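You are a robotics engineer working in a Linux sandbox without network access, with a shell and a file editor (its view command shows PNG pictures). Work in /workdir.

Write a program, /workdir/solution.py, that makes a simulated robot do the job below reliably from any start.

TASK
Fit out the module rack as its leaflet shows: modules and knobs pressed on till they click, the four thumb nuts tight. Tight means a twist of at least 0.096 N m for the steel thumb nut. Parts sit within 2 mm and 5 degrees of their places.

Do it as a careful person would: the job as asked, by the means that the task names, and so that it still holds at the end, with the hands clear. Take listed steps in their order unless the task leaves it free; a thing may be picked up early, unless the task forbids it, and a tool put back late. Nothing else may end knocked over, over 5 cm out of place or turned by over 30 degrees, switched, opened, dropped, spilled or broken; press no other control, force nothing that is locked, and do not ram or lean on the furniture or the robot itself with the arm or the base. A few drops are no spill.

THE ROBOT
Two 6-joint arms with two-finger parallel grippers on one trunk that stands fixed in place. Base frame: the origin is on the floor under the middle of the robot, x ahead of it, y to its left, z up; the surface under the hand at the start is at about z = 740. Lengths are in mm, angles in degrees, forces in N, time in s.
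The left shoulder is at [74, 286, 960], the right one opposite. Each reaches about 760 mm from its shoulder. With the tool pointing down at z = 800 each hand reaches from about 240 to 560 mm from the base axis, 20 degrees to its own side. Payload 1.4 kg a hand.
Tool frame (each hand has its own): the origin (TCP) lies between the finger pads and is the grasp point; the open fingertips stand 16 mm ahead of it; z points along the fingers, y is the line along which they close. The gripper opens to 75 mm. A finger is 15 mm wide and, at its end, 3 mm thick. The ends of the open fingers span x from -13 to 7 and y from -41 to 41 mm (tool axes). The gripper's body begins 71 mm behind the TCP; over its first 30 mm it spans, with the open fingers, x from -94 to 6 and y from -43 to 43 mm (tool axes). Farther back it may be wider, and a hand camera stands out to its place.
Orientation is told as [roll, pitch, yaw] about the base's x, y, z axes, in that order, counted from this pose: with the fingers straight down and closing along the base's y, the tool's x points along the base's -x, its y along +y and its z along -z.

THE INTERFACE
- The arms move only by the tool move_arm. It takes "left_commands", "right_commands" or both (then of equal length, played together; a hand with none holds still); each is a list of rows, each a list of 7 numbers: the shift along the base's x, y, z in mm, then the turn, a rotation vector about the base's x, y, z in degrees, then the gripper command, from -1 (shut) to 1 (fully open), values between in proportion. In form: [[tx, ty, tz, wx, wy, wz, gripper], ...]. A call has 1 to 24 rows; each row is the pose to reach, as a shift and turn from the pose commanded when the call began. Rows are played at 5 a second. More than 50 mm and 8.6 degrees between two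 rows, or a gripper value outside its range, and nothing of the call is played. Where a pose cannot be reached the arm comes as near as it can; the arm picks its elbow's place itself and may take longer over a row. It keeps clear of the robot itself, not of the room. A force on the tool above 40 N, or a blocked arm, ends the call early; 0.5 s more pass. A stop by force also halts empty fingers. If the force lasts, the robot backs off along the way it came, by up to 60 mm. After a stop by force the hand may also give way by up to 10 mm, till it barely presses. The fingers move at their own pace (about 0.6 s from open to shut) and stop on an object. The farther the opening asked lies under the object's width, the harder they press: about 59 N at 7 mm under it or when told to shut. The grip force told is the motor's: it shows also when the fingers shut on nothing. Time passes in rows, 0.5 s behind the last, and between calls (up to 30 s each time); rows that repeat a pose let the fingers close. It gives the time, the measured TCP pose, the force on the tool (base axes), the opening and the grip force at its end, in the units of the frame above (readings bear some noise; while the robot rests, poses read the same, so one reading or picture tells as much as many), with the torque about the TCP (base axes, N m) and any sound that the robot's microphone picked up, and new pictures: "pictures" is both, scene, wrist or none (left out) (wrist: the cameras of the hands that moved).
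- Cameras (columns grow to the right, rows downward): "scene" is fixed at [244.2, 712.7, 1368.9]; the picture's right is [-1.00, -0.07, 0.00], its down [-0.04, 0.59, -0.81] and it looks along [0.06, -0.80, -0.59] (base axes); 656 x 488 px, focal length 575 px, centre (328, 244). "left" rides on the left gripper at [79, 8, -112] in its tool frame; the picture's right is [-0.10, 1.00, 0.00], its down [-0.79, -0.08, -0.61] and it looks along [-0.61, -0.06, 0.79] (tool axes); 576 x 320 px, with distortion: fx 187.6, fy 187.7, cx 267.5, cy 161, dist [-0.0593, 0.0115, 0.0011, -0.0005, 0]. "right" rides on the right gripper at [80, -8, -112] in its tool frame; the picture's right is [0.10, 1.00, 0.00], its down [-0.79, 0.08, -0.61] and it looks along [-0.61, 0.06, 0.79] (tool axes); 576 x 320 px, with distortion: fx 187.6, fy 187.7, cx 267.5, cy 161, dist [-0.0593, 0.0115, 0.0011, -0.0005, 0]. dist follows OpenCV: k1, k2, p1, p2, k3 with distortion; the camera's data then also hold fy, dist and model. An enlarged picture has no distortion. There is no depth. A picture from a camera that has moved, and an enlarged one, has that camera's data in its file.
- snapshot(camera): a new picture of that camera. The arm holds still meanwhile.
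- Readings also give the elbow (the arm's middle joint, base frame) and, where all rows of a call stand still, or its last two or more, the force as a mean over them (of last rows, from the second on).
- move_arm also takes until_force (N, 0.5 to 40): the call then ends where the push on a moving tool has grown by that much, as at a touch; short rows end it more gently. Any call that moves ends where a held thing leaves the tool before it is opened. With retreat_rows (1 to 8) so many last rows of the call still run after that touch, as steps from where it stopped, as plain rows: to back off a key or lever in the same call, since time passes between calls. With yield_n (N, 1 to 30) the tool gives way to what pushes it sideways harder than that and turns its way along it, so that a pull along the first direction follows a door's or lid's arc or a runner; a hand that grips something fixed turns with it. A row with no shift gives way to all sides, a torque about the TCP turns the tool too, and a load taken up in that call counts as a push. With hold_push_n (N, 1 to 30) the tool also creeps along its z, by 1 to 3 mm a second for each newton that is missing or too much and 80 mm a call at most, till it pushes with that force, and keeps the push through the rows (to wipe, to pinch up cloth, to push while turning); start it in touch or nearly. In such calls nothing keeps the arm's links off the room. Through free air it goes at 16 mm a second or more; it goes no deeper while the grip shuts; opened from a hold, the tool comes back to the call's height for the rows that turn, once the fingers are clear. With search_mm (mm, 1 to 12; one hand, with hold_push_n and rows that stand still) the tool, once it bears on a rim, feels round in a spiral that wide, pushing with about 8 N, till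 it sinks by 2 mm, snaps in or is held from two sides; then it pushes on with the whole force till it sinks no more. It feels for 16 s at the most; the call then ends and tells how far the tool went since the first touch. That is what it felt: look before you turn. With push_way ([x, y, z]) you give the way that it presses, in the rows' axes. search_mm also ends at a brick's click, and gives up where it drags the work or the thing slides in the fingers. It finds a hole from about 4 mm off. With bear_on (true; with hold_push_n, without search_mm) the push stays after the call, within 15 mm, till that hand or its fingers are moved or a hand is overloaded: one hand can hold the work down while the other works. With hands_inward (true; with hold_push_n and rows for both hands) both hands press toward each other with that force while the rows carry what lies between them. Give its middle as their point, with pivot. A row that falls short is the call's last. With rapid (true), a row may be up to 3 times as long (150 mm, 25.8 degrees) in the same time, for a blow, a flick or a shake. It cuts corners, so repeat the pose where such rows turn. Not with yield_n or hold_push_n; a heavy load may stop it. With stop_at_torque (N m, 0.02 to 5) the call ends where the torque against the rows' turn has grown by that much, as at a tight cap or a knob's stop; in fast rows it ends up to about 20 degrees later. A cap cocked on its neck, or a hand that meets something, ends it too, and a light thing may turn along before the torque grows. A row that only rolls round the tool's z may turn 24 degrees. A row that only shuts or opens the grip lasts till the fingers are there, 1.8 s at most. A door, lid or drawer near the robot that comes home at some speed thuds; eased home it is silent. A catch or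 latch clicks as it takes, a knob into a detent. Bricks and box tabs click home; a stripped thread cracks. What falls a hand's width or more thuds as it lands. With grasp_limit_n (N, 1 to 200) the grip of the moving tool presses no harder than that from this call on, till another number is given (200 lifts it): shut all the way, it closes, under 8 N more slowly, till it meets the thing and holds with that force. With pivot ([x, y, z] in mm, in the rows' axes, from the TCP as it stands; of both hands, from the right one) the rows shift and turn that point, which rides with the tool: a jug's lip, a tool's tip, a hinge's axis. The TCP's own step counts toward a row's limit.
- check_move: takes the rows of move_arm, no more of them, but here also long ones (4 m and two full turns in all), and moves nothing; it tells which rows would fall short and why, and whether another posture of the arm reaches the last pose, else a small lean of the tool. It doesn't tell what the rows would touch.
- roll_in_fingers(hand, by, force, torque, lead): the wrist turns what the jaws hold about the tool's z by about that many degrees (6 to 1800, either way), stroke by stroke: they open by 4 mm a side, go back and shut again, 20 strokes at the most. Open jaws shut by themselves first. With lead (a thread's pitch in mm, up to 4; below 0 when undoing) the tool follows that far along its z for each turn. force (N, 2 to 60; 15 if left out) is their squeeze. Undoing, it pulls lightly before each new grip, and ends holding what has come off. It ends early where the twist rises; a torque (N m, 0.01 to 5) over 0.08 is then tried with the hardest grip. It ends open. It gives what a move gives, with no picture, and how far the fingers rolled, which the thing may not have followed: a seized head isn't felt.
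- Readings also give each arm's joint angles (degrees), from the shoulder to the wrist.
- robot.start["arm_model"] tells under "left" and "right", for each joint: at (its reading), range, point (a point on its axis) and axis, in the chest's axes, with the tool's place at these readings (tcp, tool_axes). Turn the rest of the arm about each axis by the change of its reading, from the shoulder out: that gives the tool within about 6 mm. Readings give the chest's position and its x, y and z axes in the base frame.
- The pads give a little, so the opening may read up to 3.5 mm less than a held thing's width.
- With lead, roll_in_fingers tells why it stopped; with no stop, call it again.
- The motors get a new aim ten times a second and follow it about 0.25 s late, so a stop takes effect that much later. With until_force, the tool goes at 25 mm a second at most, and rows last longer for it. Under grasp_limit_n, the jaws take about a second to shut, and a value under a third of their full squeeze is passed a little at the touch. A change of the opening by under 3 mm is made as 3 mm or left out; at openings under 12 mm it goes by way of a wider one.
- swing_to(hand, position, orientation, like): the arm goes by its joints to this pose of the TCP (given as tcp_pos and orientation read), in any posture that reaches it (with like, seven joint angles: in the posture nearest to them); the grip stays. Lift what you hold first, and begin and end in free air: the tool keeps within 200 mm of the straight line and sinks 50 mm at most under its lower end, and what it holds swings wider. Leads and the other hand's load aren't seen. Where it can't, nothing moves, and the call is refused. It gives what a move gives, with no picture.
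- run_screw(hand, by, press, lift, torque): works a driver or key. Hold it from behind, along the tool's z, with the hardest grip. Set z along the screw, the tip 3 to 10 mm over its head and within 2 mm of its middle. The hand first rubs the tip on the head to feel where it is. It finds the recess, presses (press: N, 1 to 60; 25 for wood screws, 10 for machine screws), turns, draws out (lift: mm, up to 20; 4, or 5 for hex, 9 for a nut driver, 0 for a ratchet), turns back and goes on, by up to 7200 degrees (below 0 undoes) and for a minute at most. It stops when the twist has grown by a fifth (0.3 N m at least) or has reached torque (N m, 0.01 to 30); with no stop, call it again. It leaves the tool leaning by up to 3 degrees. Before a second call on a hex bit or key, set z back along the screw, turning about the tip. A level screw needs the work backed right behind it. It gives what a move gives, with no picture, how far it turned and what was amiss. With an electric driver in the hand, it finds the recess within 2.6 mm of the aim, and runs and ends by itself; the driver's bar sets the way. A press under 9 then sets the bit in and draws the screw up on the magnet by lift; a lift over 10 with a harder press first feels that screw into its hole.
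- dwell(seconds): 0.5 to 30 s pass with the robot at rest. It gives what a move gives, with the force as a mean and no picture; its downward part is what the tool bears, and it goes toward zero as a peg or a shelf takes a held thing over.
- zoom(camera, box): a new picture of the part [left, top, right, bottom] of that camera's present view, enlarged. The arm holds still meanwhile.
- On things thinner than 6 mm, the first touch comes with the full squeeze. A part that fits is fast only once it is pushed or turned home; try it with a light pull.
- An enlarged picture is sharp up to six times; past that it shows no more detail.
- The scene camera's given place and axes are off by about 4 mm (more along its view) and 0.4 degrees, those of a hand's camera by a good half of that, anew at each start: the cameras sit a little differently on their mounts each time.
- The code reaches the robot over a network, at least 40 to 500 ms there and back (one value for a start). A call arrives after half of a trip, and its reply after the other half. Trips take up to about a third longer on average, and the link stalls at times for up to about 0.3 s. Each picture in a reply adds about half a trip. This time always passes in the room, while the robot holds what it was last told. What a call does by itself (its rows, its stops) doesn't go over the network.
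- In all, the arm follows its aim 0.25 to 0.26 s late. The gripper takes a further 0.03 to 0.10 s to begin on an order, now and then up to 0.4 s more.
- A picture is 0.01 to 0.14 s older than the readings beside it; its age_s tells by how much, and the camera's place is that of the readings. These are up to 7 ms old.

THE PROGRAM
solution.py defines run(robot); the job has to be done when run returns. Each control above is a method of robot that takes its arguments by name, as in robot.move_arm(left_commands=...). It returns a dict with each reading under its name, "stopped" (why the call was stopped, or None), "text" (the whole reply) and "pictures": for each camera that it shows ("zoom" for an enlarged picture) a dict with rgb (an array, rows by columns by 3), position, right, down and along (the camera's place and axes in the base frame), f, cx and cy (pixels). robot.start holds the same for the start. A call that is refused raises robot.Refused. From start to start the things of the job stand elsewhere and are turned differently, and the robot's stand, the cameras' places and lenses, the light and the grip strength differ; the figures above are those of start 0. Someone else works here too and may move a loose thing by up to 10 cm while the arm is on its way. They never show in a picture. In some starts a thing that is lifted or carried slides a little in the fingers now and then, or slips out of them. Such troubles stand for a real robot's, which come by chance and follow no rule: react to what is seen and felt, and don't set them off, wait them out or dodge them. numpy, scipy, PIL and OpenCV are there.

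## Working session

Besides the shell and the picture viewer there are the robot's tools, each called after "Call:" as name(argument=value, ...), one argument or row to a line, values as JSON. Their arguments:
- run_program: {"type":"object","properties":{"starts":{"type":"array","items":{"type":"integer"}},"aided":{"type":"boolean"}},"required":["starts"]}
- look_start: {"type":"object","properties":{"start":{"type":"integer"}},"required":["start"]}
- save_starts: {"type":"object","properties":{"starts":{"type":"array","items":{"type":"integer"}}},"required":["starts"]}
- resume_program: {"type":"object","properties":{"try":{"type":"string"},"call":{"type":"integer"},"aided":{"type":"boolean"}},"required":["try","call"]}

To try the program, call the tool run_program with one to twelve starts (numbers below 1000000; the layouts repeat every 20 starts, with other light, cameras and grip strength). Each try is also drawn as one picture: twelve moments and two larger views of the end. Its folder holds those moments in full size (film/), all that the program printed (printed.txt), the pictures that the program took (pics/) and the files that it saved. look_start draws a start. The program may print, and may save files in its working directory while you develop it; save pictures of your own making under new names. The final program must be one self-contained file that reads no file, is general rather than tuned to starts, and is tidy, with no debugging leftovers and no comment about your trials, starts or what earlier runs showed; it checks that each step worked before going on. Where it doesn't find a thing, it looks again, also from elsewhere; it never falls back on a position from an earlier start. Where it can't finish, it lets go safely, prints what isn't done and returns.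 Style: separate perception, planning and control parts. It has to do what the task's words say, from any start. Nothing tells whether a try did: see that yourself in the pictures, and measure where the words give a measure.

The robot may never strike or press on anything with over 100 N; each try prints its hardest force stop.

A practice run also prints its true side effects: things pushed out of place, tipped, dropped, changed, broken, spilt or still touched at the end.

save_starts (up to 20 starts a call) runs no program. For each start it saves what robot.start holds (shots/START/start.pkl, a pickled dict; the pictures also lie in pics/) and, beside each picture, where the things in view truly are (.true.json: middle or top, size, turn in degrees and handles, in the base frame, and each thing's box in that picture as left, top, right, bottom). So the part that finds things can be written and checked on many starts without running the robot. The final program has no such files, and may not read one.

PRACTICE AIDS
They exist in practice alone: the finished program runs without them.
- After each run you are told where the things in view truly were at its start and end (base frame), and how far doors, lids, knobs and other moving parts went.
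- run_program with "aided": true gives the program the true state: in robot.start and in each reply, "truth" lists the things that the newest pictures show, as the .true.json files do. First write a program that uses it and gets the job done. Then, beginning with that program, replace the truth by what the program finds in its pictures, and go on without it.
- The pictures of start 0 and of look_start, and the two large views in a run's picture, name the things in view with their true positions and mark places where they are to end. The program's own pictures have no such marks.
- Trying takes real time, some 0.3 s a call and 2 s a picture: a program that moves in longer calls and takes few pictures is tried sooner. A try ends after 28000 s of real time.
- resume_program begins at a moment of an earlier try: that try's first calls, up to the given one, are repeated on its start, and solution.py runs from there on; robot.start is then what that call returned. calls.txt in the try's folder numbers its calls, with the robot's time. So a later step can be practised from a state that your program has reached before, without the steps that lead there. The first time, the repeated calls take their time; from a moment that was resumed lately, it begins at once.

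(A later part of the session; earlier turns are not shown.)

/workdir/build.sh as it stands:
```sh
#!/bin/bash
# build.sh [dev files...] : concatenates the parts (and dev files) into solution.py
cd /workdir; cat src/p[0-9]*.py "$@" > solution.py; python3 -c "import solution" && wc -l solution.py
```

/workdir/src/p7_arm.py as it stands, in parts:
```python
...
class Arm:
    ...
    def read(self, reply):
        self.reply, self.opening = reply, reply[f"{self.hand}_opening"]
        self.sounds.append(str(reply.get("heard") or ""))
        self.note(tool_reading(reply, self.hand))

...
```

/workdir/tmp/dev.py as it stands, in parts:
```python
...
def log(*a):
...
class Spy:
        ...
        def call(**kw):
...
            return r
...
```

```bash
        rivals = [other for other in world.knobs if other.colour == thing.colour and not other.sure and thing.round]
        world.forget(thing)
        for count in range(1, 5):
            picture = self.view_of(place, 6, 4, pictures) if thing.round else self.view_of(place, 45, 2, pictures)
            if picture is None:
                break
            pictures.append(picture)
            verdict = Verdict(world, rivals or [thing], place, pictures, 12 if thing.round else 25)
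            clear = verdict.lead * np.sqrt(count) > 0.1
            if (clear or count == 4) and self.accept(verdict, self.CERTAIN - 0.04 * (count - 1)):
                verdict.thing.sure = True
                return
            if verdict.score < 0.15 + 0.07 * count:
                break
        self.refuted.append(place)
        self.album = [picture for picture in self.album if not picture.holds(picture.project(place)[0])]

    def locate(self, things):
        """One of these things, once it is known where and how it lies, and where the modules are."""
        world, modules = self.world, list(self.world.modules.values())
        for _ in range(10):
            for thing in world.parts:
                if thing.loose and thing.doubts > 1:
                    self.examine(thing)
            if not all(module.found for module in modules):
                self.search(modules, len(modules), (0, 6))
            if not any(thing.found for thing in things):
                self.search(things, 1, (0, 10))
            found = [thing for thing in things if thing.found]
            if not found:
                self.album, self.refuted = [], []
                raise Setback(f"the {things[0]} is not to be seen")
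            thing = max(found, key=lambda thing: world.middle(thing)[1] + 1000 * thing.sure + 2000 * (not thing.loose))
            if thing.sure:
                return thing
            self.examine(thing)
        raise Setback(f"the {things[0]} cannot be told from other things")

    # ---- Keeping track

    def confirm(self, arm, thing, times):
        """Refines the place of a loose thing from over it, and makes sure that it and the modules have not moved."""
        world = self.world
        world.loosen(thing, (0.7, 0.7, 0), (0, 0, 0.7))
        if self.look(arm, world.middle(thing), times)[1].get(thing, 1.0) < POOR_MATCH:
            thing.sure = False
            raise Setback(f"the {thing} is not as it was last seen")
        if any(module.loose and module.doubts > 1 for module in world.modules.values()):
            raise Setback("a module is not where it was last seen")

    def track(self, arm, thing, point, times):
        """Refines the pose of a held thing, which may have slid, and of what is to be seen round a point."""
        world = self.world
        world.loosen(thing, (0.1, 0.1, 0.7), 0.4)
        picture, scores = self.look(arm, point, times)
        if scores.get(thing, 0.0) < self.CERTAIN:
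            fit = find_held(world, thing, picture)
            if fit and fit.score > max(scores.get(thing, 0.0) + 0.08, self.LIKELY):
                world.put(thing, inverse(arm.pose) @ fit.T, spread(0.3, 0.7), arm.hand)
                world.loosen(thing, (0.3, 0.3, 2), 1)
                scores = self.observe(arm, picture)
        return scores
E
python3 - <<'E'
def sub(path, old, new):
    s=open(path).read(); assert s.count(old)==1,(path,old[:60],s.count(old)); open(path,'w').write(s.replace(old,new))
p='/workdir/src/p4_find.py'
s=open(p).read()
a=s.index('def module_spots'); b=s.index('def outline_strengths')
s=s[:a]+'''def module_spot(world, picture, colour):
    """The middle of the largest patch of a colour, if that is too large for a knob."""
    points, free = unexplained(world, picture)
    patch = free & (material_odds(cv2.blur(picture.image, (3, 3)))[..., MATERIAL[colour]] > 0.6)
    count, labels = cv2.connectedComponents(patch.astype(np.uint8))
    areas = np.bincount(labels.ravel(), (pixel_areas(points) * patch).ravel(), count)
    if areas.max() < 1500:
        return None
    return picture.on_level(np.argwhere(labels == areas.argmax()).mean(0)[::-1], BOARD_Z + 30)


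'''+s[b:]
open(p,'w').write(s)
sub('/workdir/src/p5_terrain.py',"CLOSE_WINDOW = np.array([[-0.9, -0.7], [0.9, -0.15]])          # where a thing may lie for a close look\n",
"CLOSE_WINDOW = np.array([[-0.9, -0.7], [0.9, -0.15]])          # where a thing may lie for a close look\nWIDE_WINDOW = np.array([[-1.1, -0.78], [1.1, 0.15]])           # where the rack may lie in a whole picture\n")
sub('/workdir/src/p3_world.py','''    def felt(self''','''    def doubt_arm(self, hand):
        self.P[self.arm_slot[hand], self.arm_slot[hand]] += np.diag((ArmErrors.PRIOR / 3) ** 2)

    def felt(self''')
sub('/workdir/tmp/rp.py',"sp=[] if m.found else module_spots(world,p,c)\n                for _,place in sorted(sp,key=lambda s:-s[0])[:1]:","sp=None if m.found else module_spot(world,p,c)\n                for place in [] if sp is None else [sp]:")
# planner additions
p='/workdir/src/p6_plan.py'
s=open(p).read()
a=s.index('def plan_strokes')
s=s[:a]+'''def plan_clearing(world, thing, seat, hand):
    """A loose neighbour that keeps a thing from its way to the seat, and the move that takes it away."""
    def gap(other):
        return np.linalg.norm(carry(world.pose(other), other.shape.skin[::5]) - world.middle(thing), axis=1).min()

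    neighbours = sorted((other for other in world.parts if other.loose and other is not thing and gap(other) < 150), key=gap)
    for count in range(1, min(len(neighbours), 4) + 1):
        if Planner(world, thing, seat, hand, but=neighbours[:count]).next_move():
            return neighbours[count - 1]
    return None


def tools_round(hand, point, pads, tilt):
    """Tool poses that put a point of the tool on a point of the room, turning clockwise from one to the next."""
    radial = np.arctan2(*(point - arm_base(hand))[1::-1])
    axes = tool_axes(radial + np.arange(105, -106, -15) * DEG, tilt)
    return poses_of(point - axes @ pads, axes)


def plan_strokes(world, nut, seat):
    """The hand, and its tool poses round a seated nut in the sense of tightening, that give the longest easy stroke."""
    terrain, point, options = terrain_of(world, [nut]), carry(world.pose(seat.base) @ seat.local, 9.5 * EZ), []
    for hand, tilt in itertools.product(HANDS, np.arange(8, 48, 6) * DEG):
        tools = tools_round(hand, point, GRIP_POINT, tilt)
        costs = crowded(effort(world, hand, tools, 22) + leaning(tools, 25), world, terrain, hand, tools, STROKE_OPENING)
        for first, last in itertools.combinations(range(len(tools)), 2):
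            options.append((last - first - 1.5 * costs[first:last + 1].max(), hand, tools[first:last + 1]))
    worth, hand, tools = max(options, key=lambda option: option[0])
    return (hand, tools) if np.isfinite(worth) else None


def plan_push(world, thing, point):
    """The hand, and the tool pose in which its shut fingertips stand on a point of a thing."""
    terrain, options = terrain_of(world, [thing]), []
    for hand, tilt in itertools.product(HANDS, np.arange(0, 54, 6) * DEG):
        tools = tools_round(hand, point, FINGERTIP_Z * EZ, tilt)
        costs = crowded(effort(world, hand, tools, 15) + leaning(tools, 15), world, terrain, hand, tools, 0.0)
        options.append((costs.min(), hand, tools[costs.argmin()]))
    cost, hand, tool = min(options, key=lambda option: option[0])
    return (hand, tool) if np.isfinite(cost) else None
'''
s=s.replace('''# how far the fingers open at a seat, and elsewhere
''','''# how far the fingers open at a seat, and elsewhere
STROKE_OPENING = 2 * RADIUS["nut"] + 12
''').replace('''keeps a thing from its way to the seat, and the move that takes it away."""''','''keeps a thing from its way to the seat."""''')
open(p,'w').write(s)
E
cat > src/p9_job.py <<'E'


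# ======================================================================================================
# Control: handling the parts
# ======================================================================================================

def closeness(thing):
    """How many times a picture of a thing between the fingers is enlarged."""
    return 4 if thing.round else 2


def squared_up(thing, grasp):
    """The pose in the tool of a thing that the pads have just centred and squared up."""
    planned, now = grasp.held[:3, :3], thing.local[:3, :3]
    swing = rotvec(turn_onto(planned[:, 2], now[:, 2]) if thing.round else now @ planned.T)[1]
    return pose(carry(thing.local, grasp.centre) * [1, 0, 1], rot(swing * EY) @ planned) @ pose(-grasp.centre)


class Handler:
    """Takes loose parts up and sets them down."""

    HOVER = 26.0

    def __init__(self, world, scout):
        self.world, self.scout = world, scout
        self.grasp, self.origin = None, None        # how the last part was taken up, and from which pose

    def pick(self, thing, grasp):
        world, scout = self.world, self.scout
        on_thing = inverse(world.pose(thing)) @ grasp.tool

        def tool(height=0.0):
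            return shifted(world.pose(thing) @ on_thing, height * EZ)

        arm = scout.use(grasp.hand)
        arm.rise()
        arm.open_to(grasp.opening)
        arm.travel(arm.above(tool()))
        scout.confirm(arm, thing, 3 if thing.round else 2)
        arm.go(tool(self.HOVER))
        scout.confirm(arm, thing, closeness(thing))
        arm.settle(tool(self.HOVER), 2.0, 1)
        scout.album, aim = [], np.zeros(3)
        for rise in (self.HOVER, 10, 10, 10):
            arm.dip(shifted(tool(), aim), rise, 1.0)
            miss = (arm.pose - tool())[:3, 3]
            if np.linalg.norm(miss[:2]) < 2.8 and -3 < miss[2] < 1.8:
                break
            aim = np.clip(aim - 0.7 * miss, -3, 3)
        self.close_on(arm, thing, grasp)
        arm.rise()
        self.check_hold(arm, thing)
        return arm

    def close_on(self, arm, thing, grasp):
        world = self.world
        self.grasp, self.origin = grasp, world.pose(thing)
        arm.work_fingers(0.0, 5)
        if abs(arm.opening - grasp.width) > 3.5:
            thing.misses.append(grasp.tool[:3, :3])
            thing.sure = False
            arm.work_fingers(grasp.opening)
            raise Setback(f"the fingers did not close on the {thing} as planned")
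        world.hand_over(thing, arm.hand)
        local = squared_up(thing, grasp)
        world.put(thing, local, spread((1.0, 0.4, 0.8), (0.7, 1.5, 0.7), local[:3, :3] @ grasp.centre), arm.hand)
        self.scout.look(arm, world.middle(thing), closeness(thing))

    def check_hold(self, arm, thing, point=None, times=None):
        """Looks at a held thing, and at what lies round a point; it has to sit in the fingers much as planned."""
        if arm.opening < self.grasp.width / 2:
            raise Setback(f"the {thing} has slipped out")
        self.scout.track(arm, thing, self.world.middle(thing) if point is None else point, times or closeness(thing))
        planned, now = self.grasp.held, thing.local
        turn = angle_between(planned[:3, 2], now[:3, 2]) if thing.round else np.linalg.norm(twist_to(planned, now)[3:])
        if turn > 12 * DEG or np.linalg.norm(carry(now, self.grasp.centre) - carry(planned, self.grasp.centre)) > 10:
            raise Setback(f"the {thing} has shifted in the fingers")

    def set_down(self, arm, thing, target):
        world = self.world

        def tool(height=0.0):
            return shifted(target, height * EZ) @ inverse(thing.local)

        arm.travel(arm.above(tool()))
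        self.scout.track(arm, thing, (world.middle(thing) + target[:3, 3]) / 2, 2)
        arm.go(tool(16))
        self.scout.track(arm, thing, world.middle(thing), closeness(thing))
        for depth in (3.0, 6.0):
            arm.dip(tool(), 10, depth)
            if (arm.pose - tool())[2, 3] < 2.0:
                break
        arm.work_fingers(arm.opening + RELEASE[False])
        world.hand_over(thing, None)
        thing.sure, thing.misses, self.scout.refuted = False, [], []
        arm.rise()

    def empty_hands(self):
        """After a setback: sets down what is still held, and takes the hands up."""
        world = self.world
        for hand, arm in self.scout.arms.items():
            thing = world.held(hand)
            arm.rise()
            if thing and arm.opening < self.grasp.width / 2:
                world.forget(thing)
                self.scout.album, self.scout.refuted = [], []
            elif thing:
                self.scout.track(arm, thing, world.middle(thing), closeness(thing))
                move = Planner(world, thing, None, hand).aside([self.grasp._replace(held=thing.local)])
                self.set_down(arm, thing, move.target if move else self.origin)


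class HoleOdds:
    """Where a hole may lie round the place at which it is seen, given the landings that missed it."""

    GRID = level_shifts(3.5, 0.35)[:, :2]
    CAPTURE, SCATTER = 0.7, 0.7

    def __init__(self):
        squares = (self.GRID ** 2).sum(1)
        self.odds = np.exp(-0.5 * squares / 0.7 ** 2) + 0.03 * np.exp(-0.5 * squares / 1.8 ** 2)

    def missed(self, landing):
        self.odds *= 1 - 0.7 * np.exp(-(np.linalg.norm(self.GRID - landing, axis=1) / self.CAPTURE) ** 4)

    def best_aim(self):
        squares = ((self.GRID[:, None] - self.GRID) ** 2).sum(2)
        return self.GRID[(np.exp(-0.5 * squares / self.SCATTER ** 2) @ self.odds).argmax()]


class Mounting:
    """Puts one held part on its seat. The arm is too coarse to hit it at once, so it taps till the part sinks in."""

    RISE, DEPTH, TAPS = 6.0, 7.0, 45

    def __init__(self, handler, arm, thing, seat, target):
        self.handler, self.world, self.arm, self.thing, self.seat = handler, handler.world, arm, thing, seat
        turn = self.world.pose(seat.base)[:3, :3].T @ target[:3, :3]
        self.local = seat.local @ pose(R=rots(2, np.arctan2(turn[1, 0], turn[0, 0]) * thing.round))

    def seated(self):
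        return self.world.pose(self.seat.base) @ self.local

    def tool(self, height, offset=(0.0, 0.0)):
        """The pose of the tool that holds the part so high over its seat, and so far beside it."""
        return shifted(self.seated(), (*offset, height)) @ inverse(self.thing.local)

    def gap(self):
        return (self.world.pose(self.thing) - self.seated())[:3, 3]

    def look(self, times=None):
        mouth = self.seated()[:3, 3] + self.seat.entry * EZ
        self.handler.check_hold(self.arm, self.thing, (mouth + self.world.middle(self.thing)) / 2, times)
        if self.seat.base.doubts > 1:
            raise Setback(f"the {self.seat.base} is not where it was last seen")

    def press(self, height, force):
        self.arm.press(self.tool(height, self.gap()[:2]), self.world.pose(self.thing)[:3, 3], force)

    def carry_out(self):
        """Leaves the part on its seat; tells whether it clicked home."""
        arm, thing, entry = self.arm, self.thing, self.seat.entry
        arm.travel(arm.above(self.tool(entry)))
        self.look(2)
        arm.go(self.tool(entry + 14))
        self.look()
        arm.go(self.tool(entry + self.RISE))
        self.look()
        arm.clicked()
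        self.tap_in()
        try:
            return self.start_thread() if thing.kind == "nut" else self.push_home()
        finally:
            height = max(self.gap()[2], 0.0)
            self.world.put(thing, shifted(self.local, height * EZ), spread((0.3, 0.3, 1.5), 0.2), self.seat.base)
            arm.work_fingers(arm.opening + RELEASE[True])

    def find_level(self):
        """The height at which a round part stands on its shaft or stud, felt by setting it down beside the hole."""
        beside = 3.5 * unit(self.arm.pose[:2, 1])
        self.arm.dip(self.tool(self.seat.entry, beside), self.RISE, self.DEPTH)
        self.world.felt(self.thing, self.seat.base, self.gap()[2] - self.seat.entry + 0.6)
        level = self.gap()[2]
        self.arm.go(self.tool(level + self.RISE))
        self.look()
        return self.seat.entry - 0.6 if abs(level - self.seat.entry + 0.6) < 1 else level

    def tap_in(self):
        arm, thing = self.arm, self.thing
        level = self.find_level() if thing.round else self.seat.entry
        hole, drift = HoleOdds(), np.zeros(2)
        for tap in range(1, self.TAPS + 1):
            aim = hole.best_aim()
            arm.dip(self.tool(level, aim - drift), self.RISE, self.DEPTH if thing.round else 18.0)
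            landing, sunk = self.gap()[:2], level - self.gap()[2]
            if sunk > (1.0 if thing.round else 6.0) and self.slides_on(level):
                return
            hole.missed(landing)
            drift = np.clip(drift + max(1 / (tap + 1), 0.25) * (landing - aim), -4, 4)
            if thing.round and (sunk < -1.2 or tap % 12 == 0):
                arm.go(self.tool(self.gap()[2] + self.RISE))
                self.look()
                level = self.find_level()
            elif tap % (6 if thing.round else 2) == 0:
                arm.go(self.tool(level + self.RISE))
                self.look()
        raise Setback(f"the {thing} does not find its seat")

    def slides_on(self, level):
        """Whether the part, having sunk a little, goes on down under a light push."""
        kind = self.thing.kind
        if kind == "module":
            self.arm.go(self.tool(4.0, self.gap()[:2] / 2), 6.0, free=False)
            self.press(4.0, 4.0)
            return self.gap()[2] < 7.5
        self.press(level - (3.5 if kind == "nut" else 8.0), 3.0)
        return level - self.gap()[2] > (2.3 if kind == "nut" else 5.5)

    def push_home(self):
        return push_till_click(self.arm, lambda force: self.press(0.0, force))

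    def start_thread(self):
        """Turns a nut that has sunk on its stud, pushing lightly, as far as the hand can."""
        arm, world = self.arm, self.world
        centre, start = pose(world.pose(self.thing)[:3, 3]), self.tool(self.gap()[2], self.gap()[:2])
        tools = centre @ poses_of(0.0, rots(2, -np.arange(6, 151, 6) * DEG)) @ inverse(centre) @ start
        costs = crowded(effort(world, arm.hand, tools, 20), world, terrain_of(world), arm.hand, tools, STROKE_OPENING)
        count = np.argmin(np.append(np.isfinite(costs), False))
        arm.follow([arm.joints_at(shifted(T, -5 * EZ)) for T in tools[:count]], free=False)
        self.press_in_place()
        return False

    def press_in_place(self):
        self.arm.press(self.arm.pose, self.arm.pose[:3, 3], 0.0, 1)


def push_till_click(arm, press):
    """Presses ever harder, short of the force that stops the arm, and takes the load off again."""
    clicked = arm.clicked()
    for force in (9, 15, 20, 25, 29, 33):
        if clicked or np.linalg.norm(arm.reply[f"{arm.hand}_contact_force"]) > 34:
            break
        press(force)
        clicked = arm.clicked()
    press(0)
    return clicked or arm.clicked()


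class Finisher:
    """Checks the parts that sit on their seats, pushes them home and tightens the nuts."""

    GRIP = 30.0             # N; the pads slip round a nut at about 0.18 N m, which limits the twist
    TIGHT = 0.17            # N m

    def __init__(self, world, scout):
        self.world, self.scout = world, scout

    def height(self, arm, thing, seat, times):
        """How high a part is seen to sit over its seat."""
        world = self.world
        world.loosen(thing, (0, 0, 0.6), 0)
        if self.scout.look(arm, world.middle(thing), times)[1].get(thing, 1.0) < POOR_MATCH:
            thing.doubts += 1
        return thing.local[2, 3] - seat.local[2, 3]

    def inspect(self, arm, thing, seat, clicked):
        """Takes the hand off a part that it has pressed on, and sees whether that is home."""
        arm.go(shifted(arm.pose, 24 * EZ), 7.0)
        self.world.loosen(self.world.rack, (0.5, 0.5, 0), (0, 0, 0.2))
        height = self.height(arm, thing, seat, closeness(thing))
        thing.fitted = clicked and not thing.doubts
        if thing.doubts and not clicked:
            self.world.forget(thing)
        return height

    def push(self, thing, seat):
        """Pushes a part home with the shut fingertips."""
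        world = self.world
        top = np.array([0.0 if thing.round else HANDLE_X, 0.0, thing.shape.high[2]])
        plan = plan_push(world, thing, carry(world.pose(thing), top))
        if plan is None:
            raise Setback(f"no finger gets at the {thing}")
        arm, on_thing = self.scout.use(plan[0]), inverse(world.pose(thing)) @ plan[1]
        arm.rise()
        arm.open_to(0.0)
        arm.travel(arm.above(plan[1]))
        self.height(arm, thing, seat, 2)
        arm.settle(shifted(world.pose(thing) @ on_thing, 10 * EZ), 1.5, 3)
        arm.dip(world.pose(thing) @ on_thing, 8, 4)
        touch = arm.pose
        clicked = push_till_click(arm, lambda force: arm.press(touch, carry(touch, FINGERTIP_Z * EZ), force))
        arm.open_to(LOOKING_WIDTH)
        if self.inspect(arm, thing, seat, clicked) < 1.0 and thing.found:
            thing.fitted = True

    def tighten(self, nut, seat):
        """Turns a nut stroke by stroke, till it is down on the panel and the pads slip round it."""
        world = self.world
        plan = plan_strokes(world, nut, seat)
        if plan is None:
            raise Setback("no hand can turn the thumb nut")
        arm, on_seat = self.scout.use(plan[0]), inverse(world.pose(seat.base) @ seat.local) @ plan[1]

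        def stroke(lift=0.0):
            return shifted(pose(world.pose(nut)[:3, 3], world.pose(seat.base)[:3, :3]) @ on_seat, lift * EZ)

        arm.rise()
        arm.open_to(STROKE_OPENING)
        arm.travel(arm.above(stroke()[0]))
        arm.go(stroke(20)[0])
        self.height(arm, nut, seat, 4)
        arm.settle(stroke(20)[0], 2.0, 1)
        arm.go(stroke()[0], 5.0)
        sweep, turned, firm = 15.0 * (len(on_seat) - 1), 0.0, 0
        while turned < 4500:
            arm.settle(stroke()[0], 3.0, 2)
            height = self.height(arm, nut, seat, 5)
            if nut.doubts > 3:
                world.forget(nut)
                raise Setback("the thumb nut is not on its stud")
            aside = pose((np.clip((inverse(stroke()[0]) @ arm.pose)[0, 3], -3, 3), 0, 0))
            arm.open_to(0.0)
            arm.follow([arm.joints_at(T @ aside) for T in stroke(-5.0 * (height > 4))[1:]], 5, False,
                       grasp_limit_n=self.GRIP, rapid=True)
            turned += sweep
            firm = firm + 1 if arm.reply[f"{arm.hand}_moment"][2] > self.TIGHT else 0
            if firm >= 2 and height < 1.5:
                nut.fitted = True
                arm.work_fingers(STROKE_OPENING)
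                return
            arm.open_to(STROKE_OPENING)
            arm.follow([arm.joints_at(T) for T in stroke()[::-1]], 3, grasp_limit_n=arm.FULL_GRIP, rapid=True)
        raise Setback("the thumb nut does not get tight")


# ======================================================================================================
# The job
# ======================================================================================================

# The leaflet's steps; each names the parts that it puts on, by kind and by the colour of their module.
STEPS = [[("module", "red"), ("module", "blue")], [("module", "yellow"), ("module", "green")],
         *([(kind, colour) for colour in COLOURS] for kind in ("nut", "large", "small"))]


class Job:
    ROUNDS, TRIES = 2, 9

    def __init__(self, robot):
        start = robot.start
        self.world = World({hand: inverse(tool_reading(start, hand)) @ camera_pose(start["pictures"][hand]) for hand in HANDS})
        self.scout = Scout(self.world, {hand: Arm(robot, self.world, hand) for hand in HANDS})
        self.handler, self.finisher = Handler(self.world, self.scout), Finisher(self.world, self.scout)
        self.scene, self.done = start["pictures"]["scene"], set()

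    def carry_out(self):
        self.scout.prepare(self.scene)
        self.scout.search(self.world.parts, len(self.world.parts), (8, 13))
        for step in STEPS:
            for _, item in itertools.product(range(self.ROUNDS), step):
                if item not in self.done and self.fit(*item):
                    self.done.add(item)
            if not self.done.issuperset(step):
                return

    def candidates(self, kind, colour):
        world = self.world
        if kind != "nut":
            return [thing for thing in world.parts if (thing.kind, thing.colour) == (kind, colour)]
        return [nut for nut in world.nuts if nut.parent is not world.rack or abs(nut.local[1, 3] - SLOT_Y[colour]) < 10]

    def fit(self, kind, colour):
        """Works on one part till it is home; tells whether that succeeded."""
        for _ in range(self.TRIES):
            try:
                self.handler.empty_hands()
                if self.world.rack.doubts > 1:
                    self.scout.regain_bearings()
                thing = self.scout.locate(self.candidates(kind, colour))
                self.advance(thing, seat_of(self.world, thing, colour))
                if thing.fitted:
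                    return True
            except Setback as setback:
                print(f"Setback: {setback}.")
        return False

    def advance(self, thing, seat):
        """Makes the next move with a part."""
        world, handler, finisher = self.world, self.handler, self.finisher
        if thing.parent is seat.base:
            (finisher.tighten if thing.kind == "nut" else finisher.push)(thing, seat)
            return
        move = Planner(world, thing, seat, self.scout.hand).next_move()
        if move is None:
            self.make_room(thing, seat)
        elif move.final:
            arm = handler.pick(thing, move.grasp)
            clicked = Mounting(handler, arm, thing, seat, move.target).carry_out()
            finisher.inspect(arm, thing, seat, clicked)
        else:
            handler.set_down(handler.pick(thing, move.grasp), thing, move.target)

    def make_room(self, thing, seat):
        """Moves a neighbour out of the way of a part that no hand can take."""
        world, scout = self.world, self.scout
        neighbour = plan_clearing(world, thing, seat, scout.hand)
        if neighbour is None:
            thing.sure = False
            raise Setback(f"no hand can bring the {thing} to its place")
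        keep_clear = Shape().cylinder(0, 0, 110, (0, 40), "any").done(30), pose((*world.middle(thing)[:2], TABLE_Z))
        move = Planner(world, scout.locate([neighbour]), None, scout.hand, keep_clear=[keep_clear]).aside()
        if move is None:
            raise Setback(f"the {neighbour} is in the way of the {thing}")
        self.handler.set_down(self.handler.pick(neighbour, move.grasp), neighbour, move.target)

    def leave(self):
        """Lets go of everything, takes the hands away and tells what is not done."""
        for action in (self.handler.empty_hands, *(arm.park for arm in self.scout.arms.values())):
            try:
                action()
            except Setback as setback:
                print(f"Setback: {setback}.")
        missing = [f"{kind} ({colour})" for step in STEPS for kind, colour in step if (kind, colour) not in self.done]
        print(f"Not done: {', '.join(missing)}." if missing else "The rack is fitted out.")


def run(robot):
    job = Job(robot)
    try:
        job.carry_out()
    except Setback as setback:
        print(f"Setback: {setback}.")
    finally:
        job.leave()
E
python3 - <<'E'
def sub(path, old, new):
    s=open(path).read(); assert s.count(old)==1,(path,old[:60],s.count(old)); open(path,'w').write(s.replace(old,new))
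sub('/workdir/src/p7_arm.py','''    def dip(self''','''    def settle(self, T, within, tries):
        """Goes to a pose again as long as it is missed by more than so many mm."""
        for _ in range(tries):
            if np.linalg.norm((self.pose - T)[:3, 3]) > within:
                self.go(T)

    def dip(self''')
p='/workdir/src/p6_plan.py'
sub(p,'def __init__(self, world, thing, seat, hand, but=(), extra=()):','def __init__(self, world, thing, seat, hand, but=(), keep_clear=()):')
sub(p,'self.terrain, self.rests = terrain_of(world, [thing, *but], extra), rests(thing)','self.terrain, self.rests = terrain_of(world, [thing, *but]), rests(thing)\n        self.ground = terrain_of(world, [thing, *but], keep_clear) if keep_clear else self.terrain')
sub(p,'world, shape, terrain = self.world, self.thing.shape, self.terrain\n','world, shape, terrain = self.world, self.thing.shape, self.ground\n')
E
cat > tmp/dev.py <<'E'


# ---- development harness ----
import pickle, time, traceback, builtins
np.set_printoptions(precision=1, suppress=True, linewidth=200)
D6 = np.array([1, 1, 1, 57.3, 57.3, 57.3])
SPY = []; JOB = []
def log(*a):
    with open('trace.txt', 'a') as f: builtins.print('[%d]' % (len(SPY[0].log) - 1), *[('%.2f' % x if isinstance(x, (float, np.floating)) else x) for x in a], file=f)
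def print(*a): log('PRINT', *a); builtins.print('[%d]' % (len(SPY[0].log) - 1), *a)
class Spy:
    def __init__(s, robot):
        s._r = robot; s.start = robot.start; s.Refused = robot.Refused; s.log = [('start', {}, s.strip(robot.start), None)]; SPY[:] = [s]; s.clock = 0
    def strip(s, r):
        d = {k: v for k, v in r.items() if k not in ('pictures', 'text')}
        d['pictures'] = {c: {k: v for k, v in p.items() if k != 'rgb'} for c, p in r.get('pictures', {}).items()}
        return d
    def __getattr__(s, name):
        def call(**kw):
            r = getattr(s._r, name)(**kw); s.log.append((name, kw, s.strip(r), {})); s.clock = r.get('clock', s.clock)
            if name != 'zoom' and name != 'snapshot' and extras(r): log('    !', extras(r))
            return r
        return call
    def save(s): pickle.dump(s.log, open('log.pkl', 'wb'))
def extras(r):
    usual = ('tcp_pos','orientation','contact_force','moment','opening','grip_force','joint angles','elbow','chest','clock','text','truth','pictures','allow a turn','mean force')
    return {k: v for k, v in r.items() if v is not None and not any(u in k for u in usual)}
def status(arm):
    r = arm.reply; h = arm.hand
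    return f"F{np.array(r[h+'_contact_force'])} Mz {r[h+'_moment'][2]} op {r[h+'_opening']}"
def overlay(world, p, name):
    solids = world.solids() + [p.hand]; E = Edges(p, solids, range(len(solids))).search(3)
    im = np.ascontiguousarray(np.clip(p.image[:, :, ::-1] * 1.3, 0, 255).astype(np.uint8)); miss, w, _ = E.compare([T for _, T in solids], 1.0)
    for px, ww in zip(E.pixels, w): cv2.circle(im, tuple(int(v) for v in np.round(px * 16)), 14, (0, 255, 0) if ww > .4 else (255, 0, 255), -1, cv2.LINE_AA, 4)
    cv2.imwrite(name, im, [cv2.IMWRITE_JPEG_QUALITY, 85])
def short(t): return ''.join(w[0] for w in str(t).split()) if t.kind not in ('rack','board') else t.kind[0].upper()
def inrack(world, p): return carry(inverse(world.pose(world.rack)), p)
def tilt_of(T): return 'a%.0f' % (np.arccos(np.clip(T[2, 2], -1, 1)) / DEG)
def hpose(T): return 'yaw%.0f tilt%.0f roll%.0f' % (np.arctan2(-T[0, 1], T[1, 1]) / DEG, np.arcsin(-T[2, 0]) / DEG, np.arcsin(T[2, 1]) / DEG)
def dump(world):
    for t in world.parts:
        if t.found: log('PART', str(t).replace(' ', '_'), inrack(world, world.middle(t)), tilt_of(world.pose(t)), t.score, 'sure' * t.sure, 'fitted' * t.fitted)
def wrap(cls, name, after=None, before=None):
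    old = getattr(cls, name) if cls else globals()[name]
    def new(*a, **k):
        t0 = time.process_time(); m = before(*a, **k) if before else None
        r = old(*a, **k)
        if after: after(r, m, time.process_time() - t0, *a, **k)
        return r
    setattr(cls, name, new) if cls else globals().__setitem__(name, new)
def _saw(sc, m, cpu, w, picture, hand, opening):
    held = w.held(hand)
    log('    see', hand[0], 'f%.0f' % picture.f, 'cam', twist_to(m[0], picture.T) * D6, ' '.join(short(t) + '%.2f' % v for t, v in sc.items()), *(['held', twist_to(m[1], held.local) * D6] if held else []))
    overlay(w, picture, 'o%04d.jpg' % (len(SPY[0].log) - 1))
wrap(World, 'observe', _saw, lambda w, p, h, o: (w.camera(h), w.held(h).local if w.held(h) else None))
wrap(Verdict, '__init__', lambda r, m, cpu, v, w, things, place, pics, span: v.score and log('    verdict', inrack(w, place).round(), span, 'n%d' % len(v.views), v.thing, tilt_of(v.fit.T), v.score, v.lead))
wrap(None, 'find_rack', lambda r, m, cpu, w, p, near=None: log('  find_rack', near is not None, *([r.score, r.T[:3, 3]] if r else []), 'cpu', cpu))
wrap(None, 'find_held', lambda r, m, cpu, w, t, p: log('    find_held', *([r.score, twist_to(w.pose(t), r.T) * D6] if r else [])))
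wrap(Scout, 'prepare', lambda r, m, cpu, s, scene: log('PREPARED', SPY[0].clock, 'cpu', cpu, s.world.site[:3, 3]))
wrap(Scout, 'search', lambda r, m, cpu, s, wanted, *a: (log('SEARCHED', len(wanted), SPY[0].clock, 'cpu', cpu), len(wanted) > 4 and dump(s.world)))
wrap(Scout, 'examine', lambda r, m, cpu, s, t: log(' examined', t, *([inrack(s.world, s.world.middle(t)), tilt_of(s.world.pose(t)), t.score] if t.found else ['REFUTED', m])), lambda s, t: inrack(s.world, s.world.middle(t)))
def _plan(mv, m, cpu, p, *a):
    if mv is None: return log(' PLAN none', p.thing, 'cpu', cpu)
    log(' PLAN', p.thing, 'final' if mv.final else 'via', 'cost %.1f' % mv.cost, mv.grasp.hand, 'w%.0f/%.0f' % (mv.grasp.width, mv.grasp.opening), hpose(mv.grasp.tool), '->', inrack(p.world, mv.target[:3, 3]).round(), tilt_of(mv.target), hpose(mv.target @ inverse(mv.grasp.held)), 'cpu %.0f' % cpu)
wrap(Planner, 'next_move', _plan); wrap(Planner, 'aside', _plan)
wrap(None, 'plan_strokes', lambda r, m, cpu, *a: log(' STROKES', *([r[0], len(r[1]), hpose(r[1][0]), hpose(r[1][-1])] if r else [None])))
wrap(Arm, 'go', lambda r, m, cpu, arm, T, *a, **k: log('   go', twist_to(T, arm.pose) * D6))
wrap(Arm, 'dip', lambda r, m, cpu, arm, T, rise, depth: log('   dip', twist_to(T, arm.pose) * D6, *(['gap', MOUNT[0].gap()] if MOUNT else []), status(arm)))
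wrap(Arm, 'press', lambda r, m, cpu, arm, T, point, force, *a: log('   press', force, twist_to(T, arm.pose) * D6, *(['gap', MOUNT[0].gap()] if MOUNT else []), status(arm)))
wrap(Arm, 'work_fingers', lambda r, m, cpu, arm, *a: log('   fingers', status(arm), 'moved', (arm.pose - m)[:3, 3]), lambda arm, *a: arm.pose)
wrap(Arm, 'follow', lambda r, m, cpu, arm, path, wait=0, free=True, **k: k.get('rapid') and not free and log('   stroke', status(arm), 'lag', twist_to(arm.errors.tool(path[-1], 0.), arm.pose) * D6))
wrap(Finisher, 'height', lambda r, m, cpu, f, arm, t, *a: log('   height', r))
wrap(World, 'felt', lambda r, m, cpu, w, t, b, gap: log('   felt', gap))
MOUNT = []
wrap(Mounting, 'carry_out', lambda r, m, cpu, mo: (MOUNT.clear(), log(' MOUNTED', mo.thing, r, SPY[0].clock)), lambda mo: MOUNT.__setitem__(slice(None), [mo]))
wrap(Handler, 'pick', lambda r, m, cpu, h, t, g: log(' PICKED', t, twist_to(g.held, t.local) * D6, SPY[0].clock), lambda *a: MOUNT.clear())
wrap(Handler, 'set_down', lambda r, m, cpu, h, arm, t, T: log(' SET', t, SPY[0].clock), lambda *a: MOUNT.clear())
wrap(Job, 'fit', lambda r, m, cpu, j, *item: (log('FIT', *item, r, SPY[0].clock, 'cpu', cpu), SPY[0].save()))
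_run = run
def run(robot):
    spy = Spy(robot)
    try: _run(spy)
    except Exception: log(traceback.format_exc()); builtins.print(traceback.format_exc())
    finally: spy.save(); log('END', spy.clock, 'cpu', time.process_time())
E
./build.sh tmp/dev.py; python3 -m pyflakes solution.py 2>/dev/null | head
```

```text
2624 solution.py
```

```bash
cd /workdir && python3 - <<'E'
s=open('tmp/dev.py').read()
s=s.replace('''def print(*a): log('PRINT', *a); builtins.print('[%d]' % (len(SPY[0].log) - 1), *a)
''','''class Abort(BaseException): pass
LIMITS = dict(setbacks=8, clock=3000)
def print(*a):
    log('PRINT', *a); builtins.print('[%d]' % (len(SPY[0].log) - 1), *a); LIMITS['setbacks'] -= 1
''').replace('''        def call(**kw):
''','''        def call(**kw):
            if LIMITS['setbacks'] < 0 or s.clock > LIMITS['clock']: raise Abort()
''').replace("except Exception: log(traceback.format_exc()); builtins.print(traceback.format_exc())","except Abort: log('ABORT'); builtins.print('ABORT')\n    except Exception: log(traceback.format_exc()); builtins.print(traceback.format_exc())")
open('tmp/dev.py','w').write(s)
E
./build.sh tmp/dev.py
```

```text
2629 solution.py
```

Call:
run_program(
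  starts=[61,62],
)

```text
start 61: the program ran to its end; ended at 457 s after 235 calls; force stops 0; side effects: none; picture: runs/022_start61/film.png
truly, at the start (base frame, mm): red module middle [471.0, -225.0, 786.0], turned -90.0 degrees; large red knob middle [356.0, -131.0, 758.0], turned 89.0 degrees; small red knob middle [311.0, -109.0, 758.0], turned 4.0 degrees; steel thumb nut middle [261.0, -27.0, 756.0], turned 92.0 degrees; blue module middle [471.0, 190.0, 786.0], turned -90.0 degrees; large blue knob middle [283.0, 202.0, 758.0], turned -172.0 degrees; small blue knob middle [342.0, -205.0, 758.0], turned 13.0 degrees; steel thumb nut middle [420.0, 143.0, 756.0], turned -105.0 degrees; yellow module middle [471.0, -150.0, 786.0], turned -90.0 degrees; large yellow knob middle [308.0, -17.0, 758.0], turned 152.0 degrees; small yellow knob middle [419.0, -102.0, 758.0], turned -37.0 degrees; steel thumb nut middle [358.0, -25.0, 756.0], turned -121.0 degrees; green module middle [471.0, 265.0, 786.0], turned -90.0 degrees; large green knob middle [224.0, -140.0, 753.0], turned -50.0 degrees; small green knob middle [388.0, 335.0, 758.0], turned 6.0 degrees; steel thumb nut middle [324.0, -168.0, 756.0], turned -155.0 degrees
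truly, at the end (base frame, mm): red module middle [461.0, 83.0, 799.0], turned -90.0 degrees; large red knob middle [356.0, -131.0, 758.0], turned 89.0 degrees; small red knob middle [311.0, -109.0, 758.0], turned 4.0 degrees; steel thumb nut middle [261.0, -27.0, 756.0], turned 92.0 degrees; blue module middle [461.0, 41.0, 799.0], turned -90.0 degrees; large blue knob middle [283.0, 202.0, 758.0], turned -172.0 degrees; small blue knob middle [342.0, -205.0, 758.0], turned 13.0 degrees; steel thumb nut middle [420.0, 143.0, 756.0], turned -105.0 degrees; yellow module middle [461.0, -1.0, 799.0], turned -90.0 degrees; large yellow knob middle [308.0, -17.0, 758.0], turned 152.0 degrees; small yellow knob middle [419.0, -102.0, 758.0], turned -37.0 degrees; steel thumb nut middle [358.0, -25.0, 756.0], turned -121.0 degrees; green module middle [461.0, -43.0, 799.0], turned -90.0 degrees; large green knob middle [224.0, -140.0, 753.0], turned -50.0 degrees; small green knob middle [388.0, 335.0, 758.0], turned 6.0 degrees; steel thumb nut middle [324.0, -168.0, 756.0], turned -155.0 degrees
[171] Setback: no hand can bring the thumb nut to its place.
[179] Setback: no hand can bring the thumb nut to its place.
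[187] Setback: no hand can bring the thumb nut to its place.
[195] Setback: no hand can bring the thumb nut to its place.
[203] Setback: no hand can bring the thumb nut to its place.
[211] Setback: no hand can bring the thumb nut to its place.
[219] Setback: no hand can bring the thumb nut to its place.
[227] Setback: no hand can bring the thumb nut to its place.
[235] Setback: no hand can bring the thumb nut to its place.
ABORT

start 62: the program ran to its end; ended at 3001 s after 1194 calls; force stops 0; side effects: none; picture: runs/022_start62/film.png
truly, at the start (base frame, mm): red module middle [471.0, -125.0, 786.0], turned -90.0 degrees; large red knob middle [310.0, 217.0, 758.0], turned 82.0 degrees; steel thumb nut middle [303.0, -19.0, 756.0], turned -49.0 degrees; blue module middle [471.0, 290.0, 786.0], turned -90.0 degrees; large blue knob middle [357.0, 244.0, 758.0], turned -153.0 degrees; small blue knob middle [536.0, -176.0, 758.0], turned -10.0 degrees; steel thumb nut middle [346.0, 288.0, 756.0], turned 71.0 degrees; yellow module middle [461.0, -35.0, 770.0], turned 87.0 degrees; large yellow knob middle [293.0, 265.0, 758.0], turned -148.0 degrees; small yellow knob middle [256.0, -31.0, 758.0], turned 145.0 degrees; steel thumb nut middle [577.0, 17.0, 749.0], turned -90.0 degrees; green module middle [432.0, 410.0, 770.0], turned -64.0 degrees; large green knob middle [358.0, -133.0, 758.0], turned -127.0 degrees; small green knob middle [555.0, 351.0, 758.0], turned -46.0 degrees; steel thumb nut middle [316.0, 123.0, 756.0], turned 97.0 degrees; module rack middle [461.0, 120.0, 787.0], turned -90.0 degrees
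truly, at the end (base frame, mm): red module middle [462.0, 185.0, 799.0], turned -91.0 degrees; large red knob middle [310.0, 218.0, 758.0], turned 82.0 degrees; steel thumb nut middle [401.0, 102.0, 822.0], turned 110.0 degrees; blue module middle [461.0, 143.0, 799.0], turned -91.0 degrees; large blue knob middle [357.0, 245.0, 758.0], turned -153.0 degrees; small blue knob middle [536.0, -175.0, 758.0], turned -10.0 degrees; steel thumb nut middle [402.0, 186.0, 822.0], turned 60.0 degrees; yellow module middle [461.0, 101.0, 799.0], turned -91.0 degrees; large yellow knob middle [293.0, 266.0, 758.0], turned -148.0 degrees; small yellow knob middle [256.0, -30.0, 758.0], turned 145.0 degrees; steel thumb nut middle [400.0, 60.0, 822.0], turned 103.0 degrees; green module middle [460.0, 59.0, 799.0], turned -91.0 degrees; large green knob middle [358.0, -132.0, 758.0], turned -127.0 degrees; small green knob middle [556.0, 352.0, 758.0], turned -46.0 degrees; steel thumb nut middle [401.0, 144.0, 822.0], turned 41.0 degrees; module rack middle [461.0, 122.0, 787.0], turned -91.0 degrees
[326] Setback: the thumb nut does not get tight.
[620] Setback: the thumb nut does not get tight.
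[693] Setback: the thumb nut does not get tight.
[765] Setback: the thumb nut does not get tight.
[843] Setback: the thumb nut does not get tight.
[916] Setback: the thumb nut does not get tight.
[1004] Setback: the thumb nut does not get tight.
[1092] Setback: the thumb nut does not get tight.
ABORT
```

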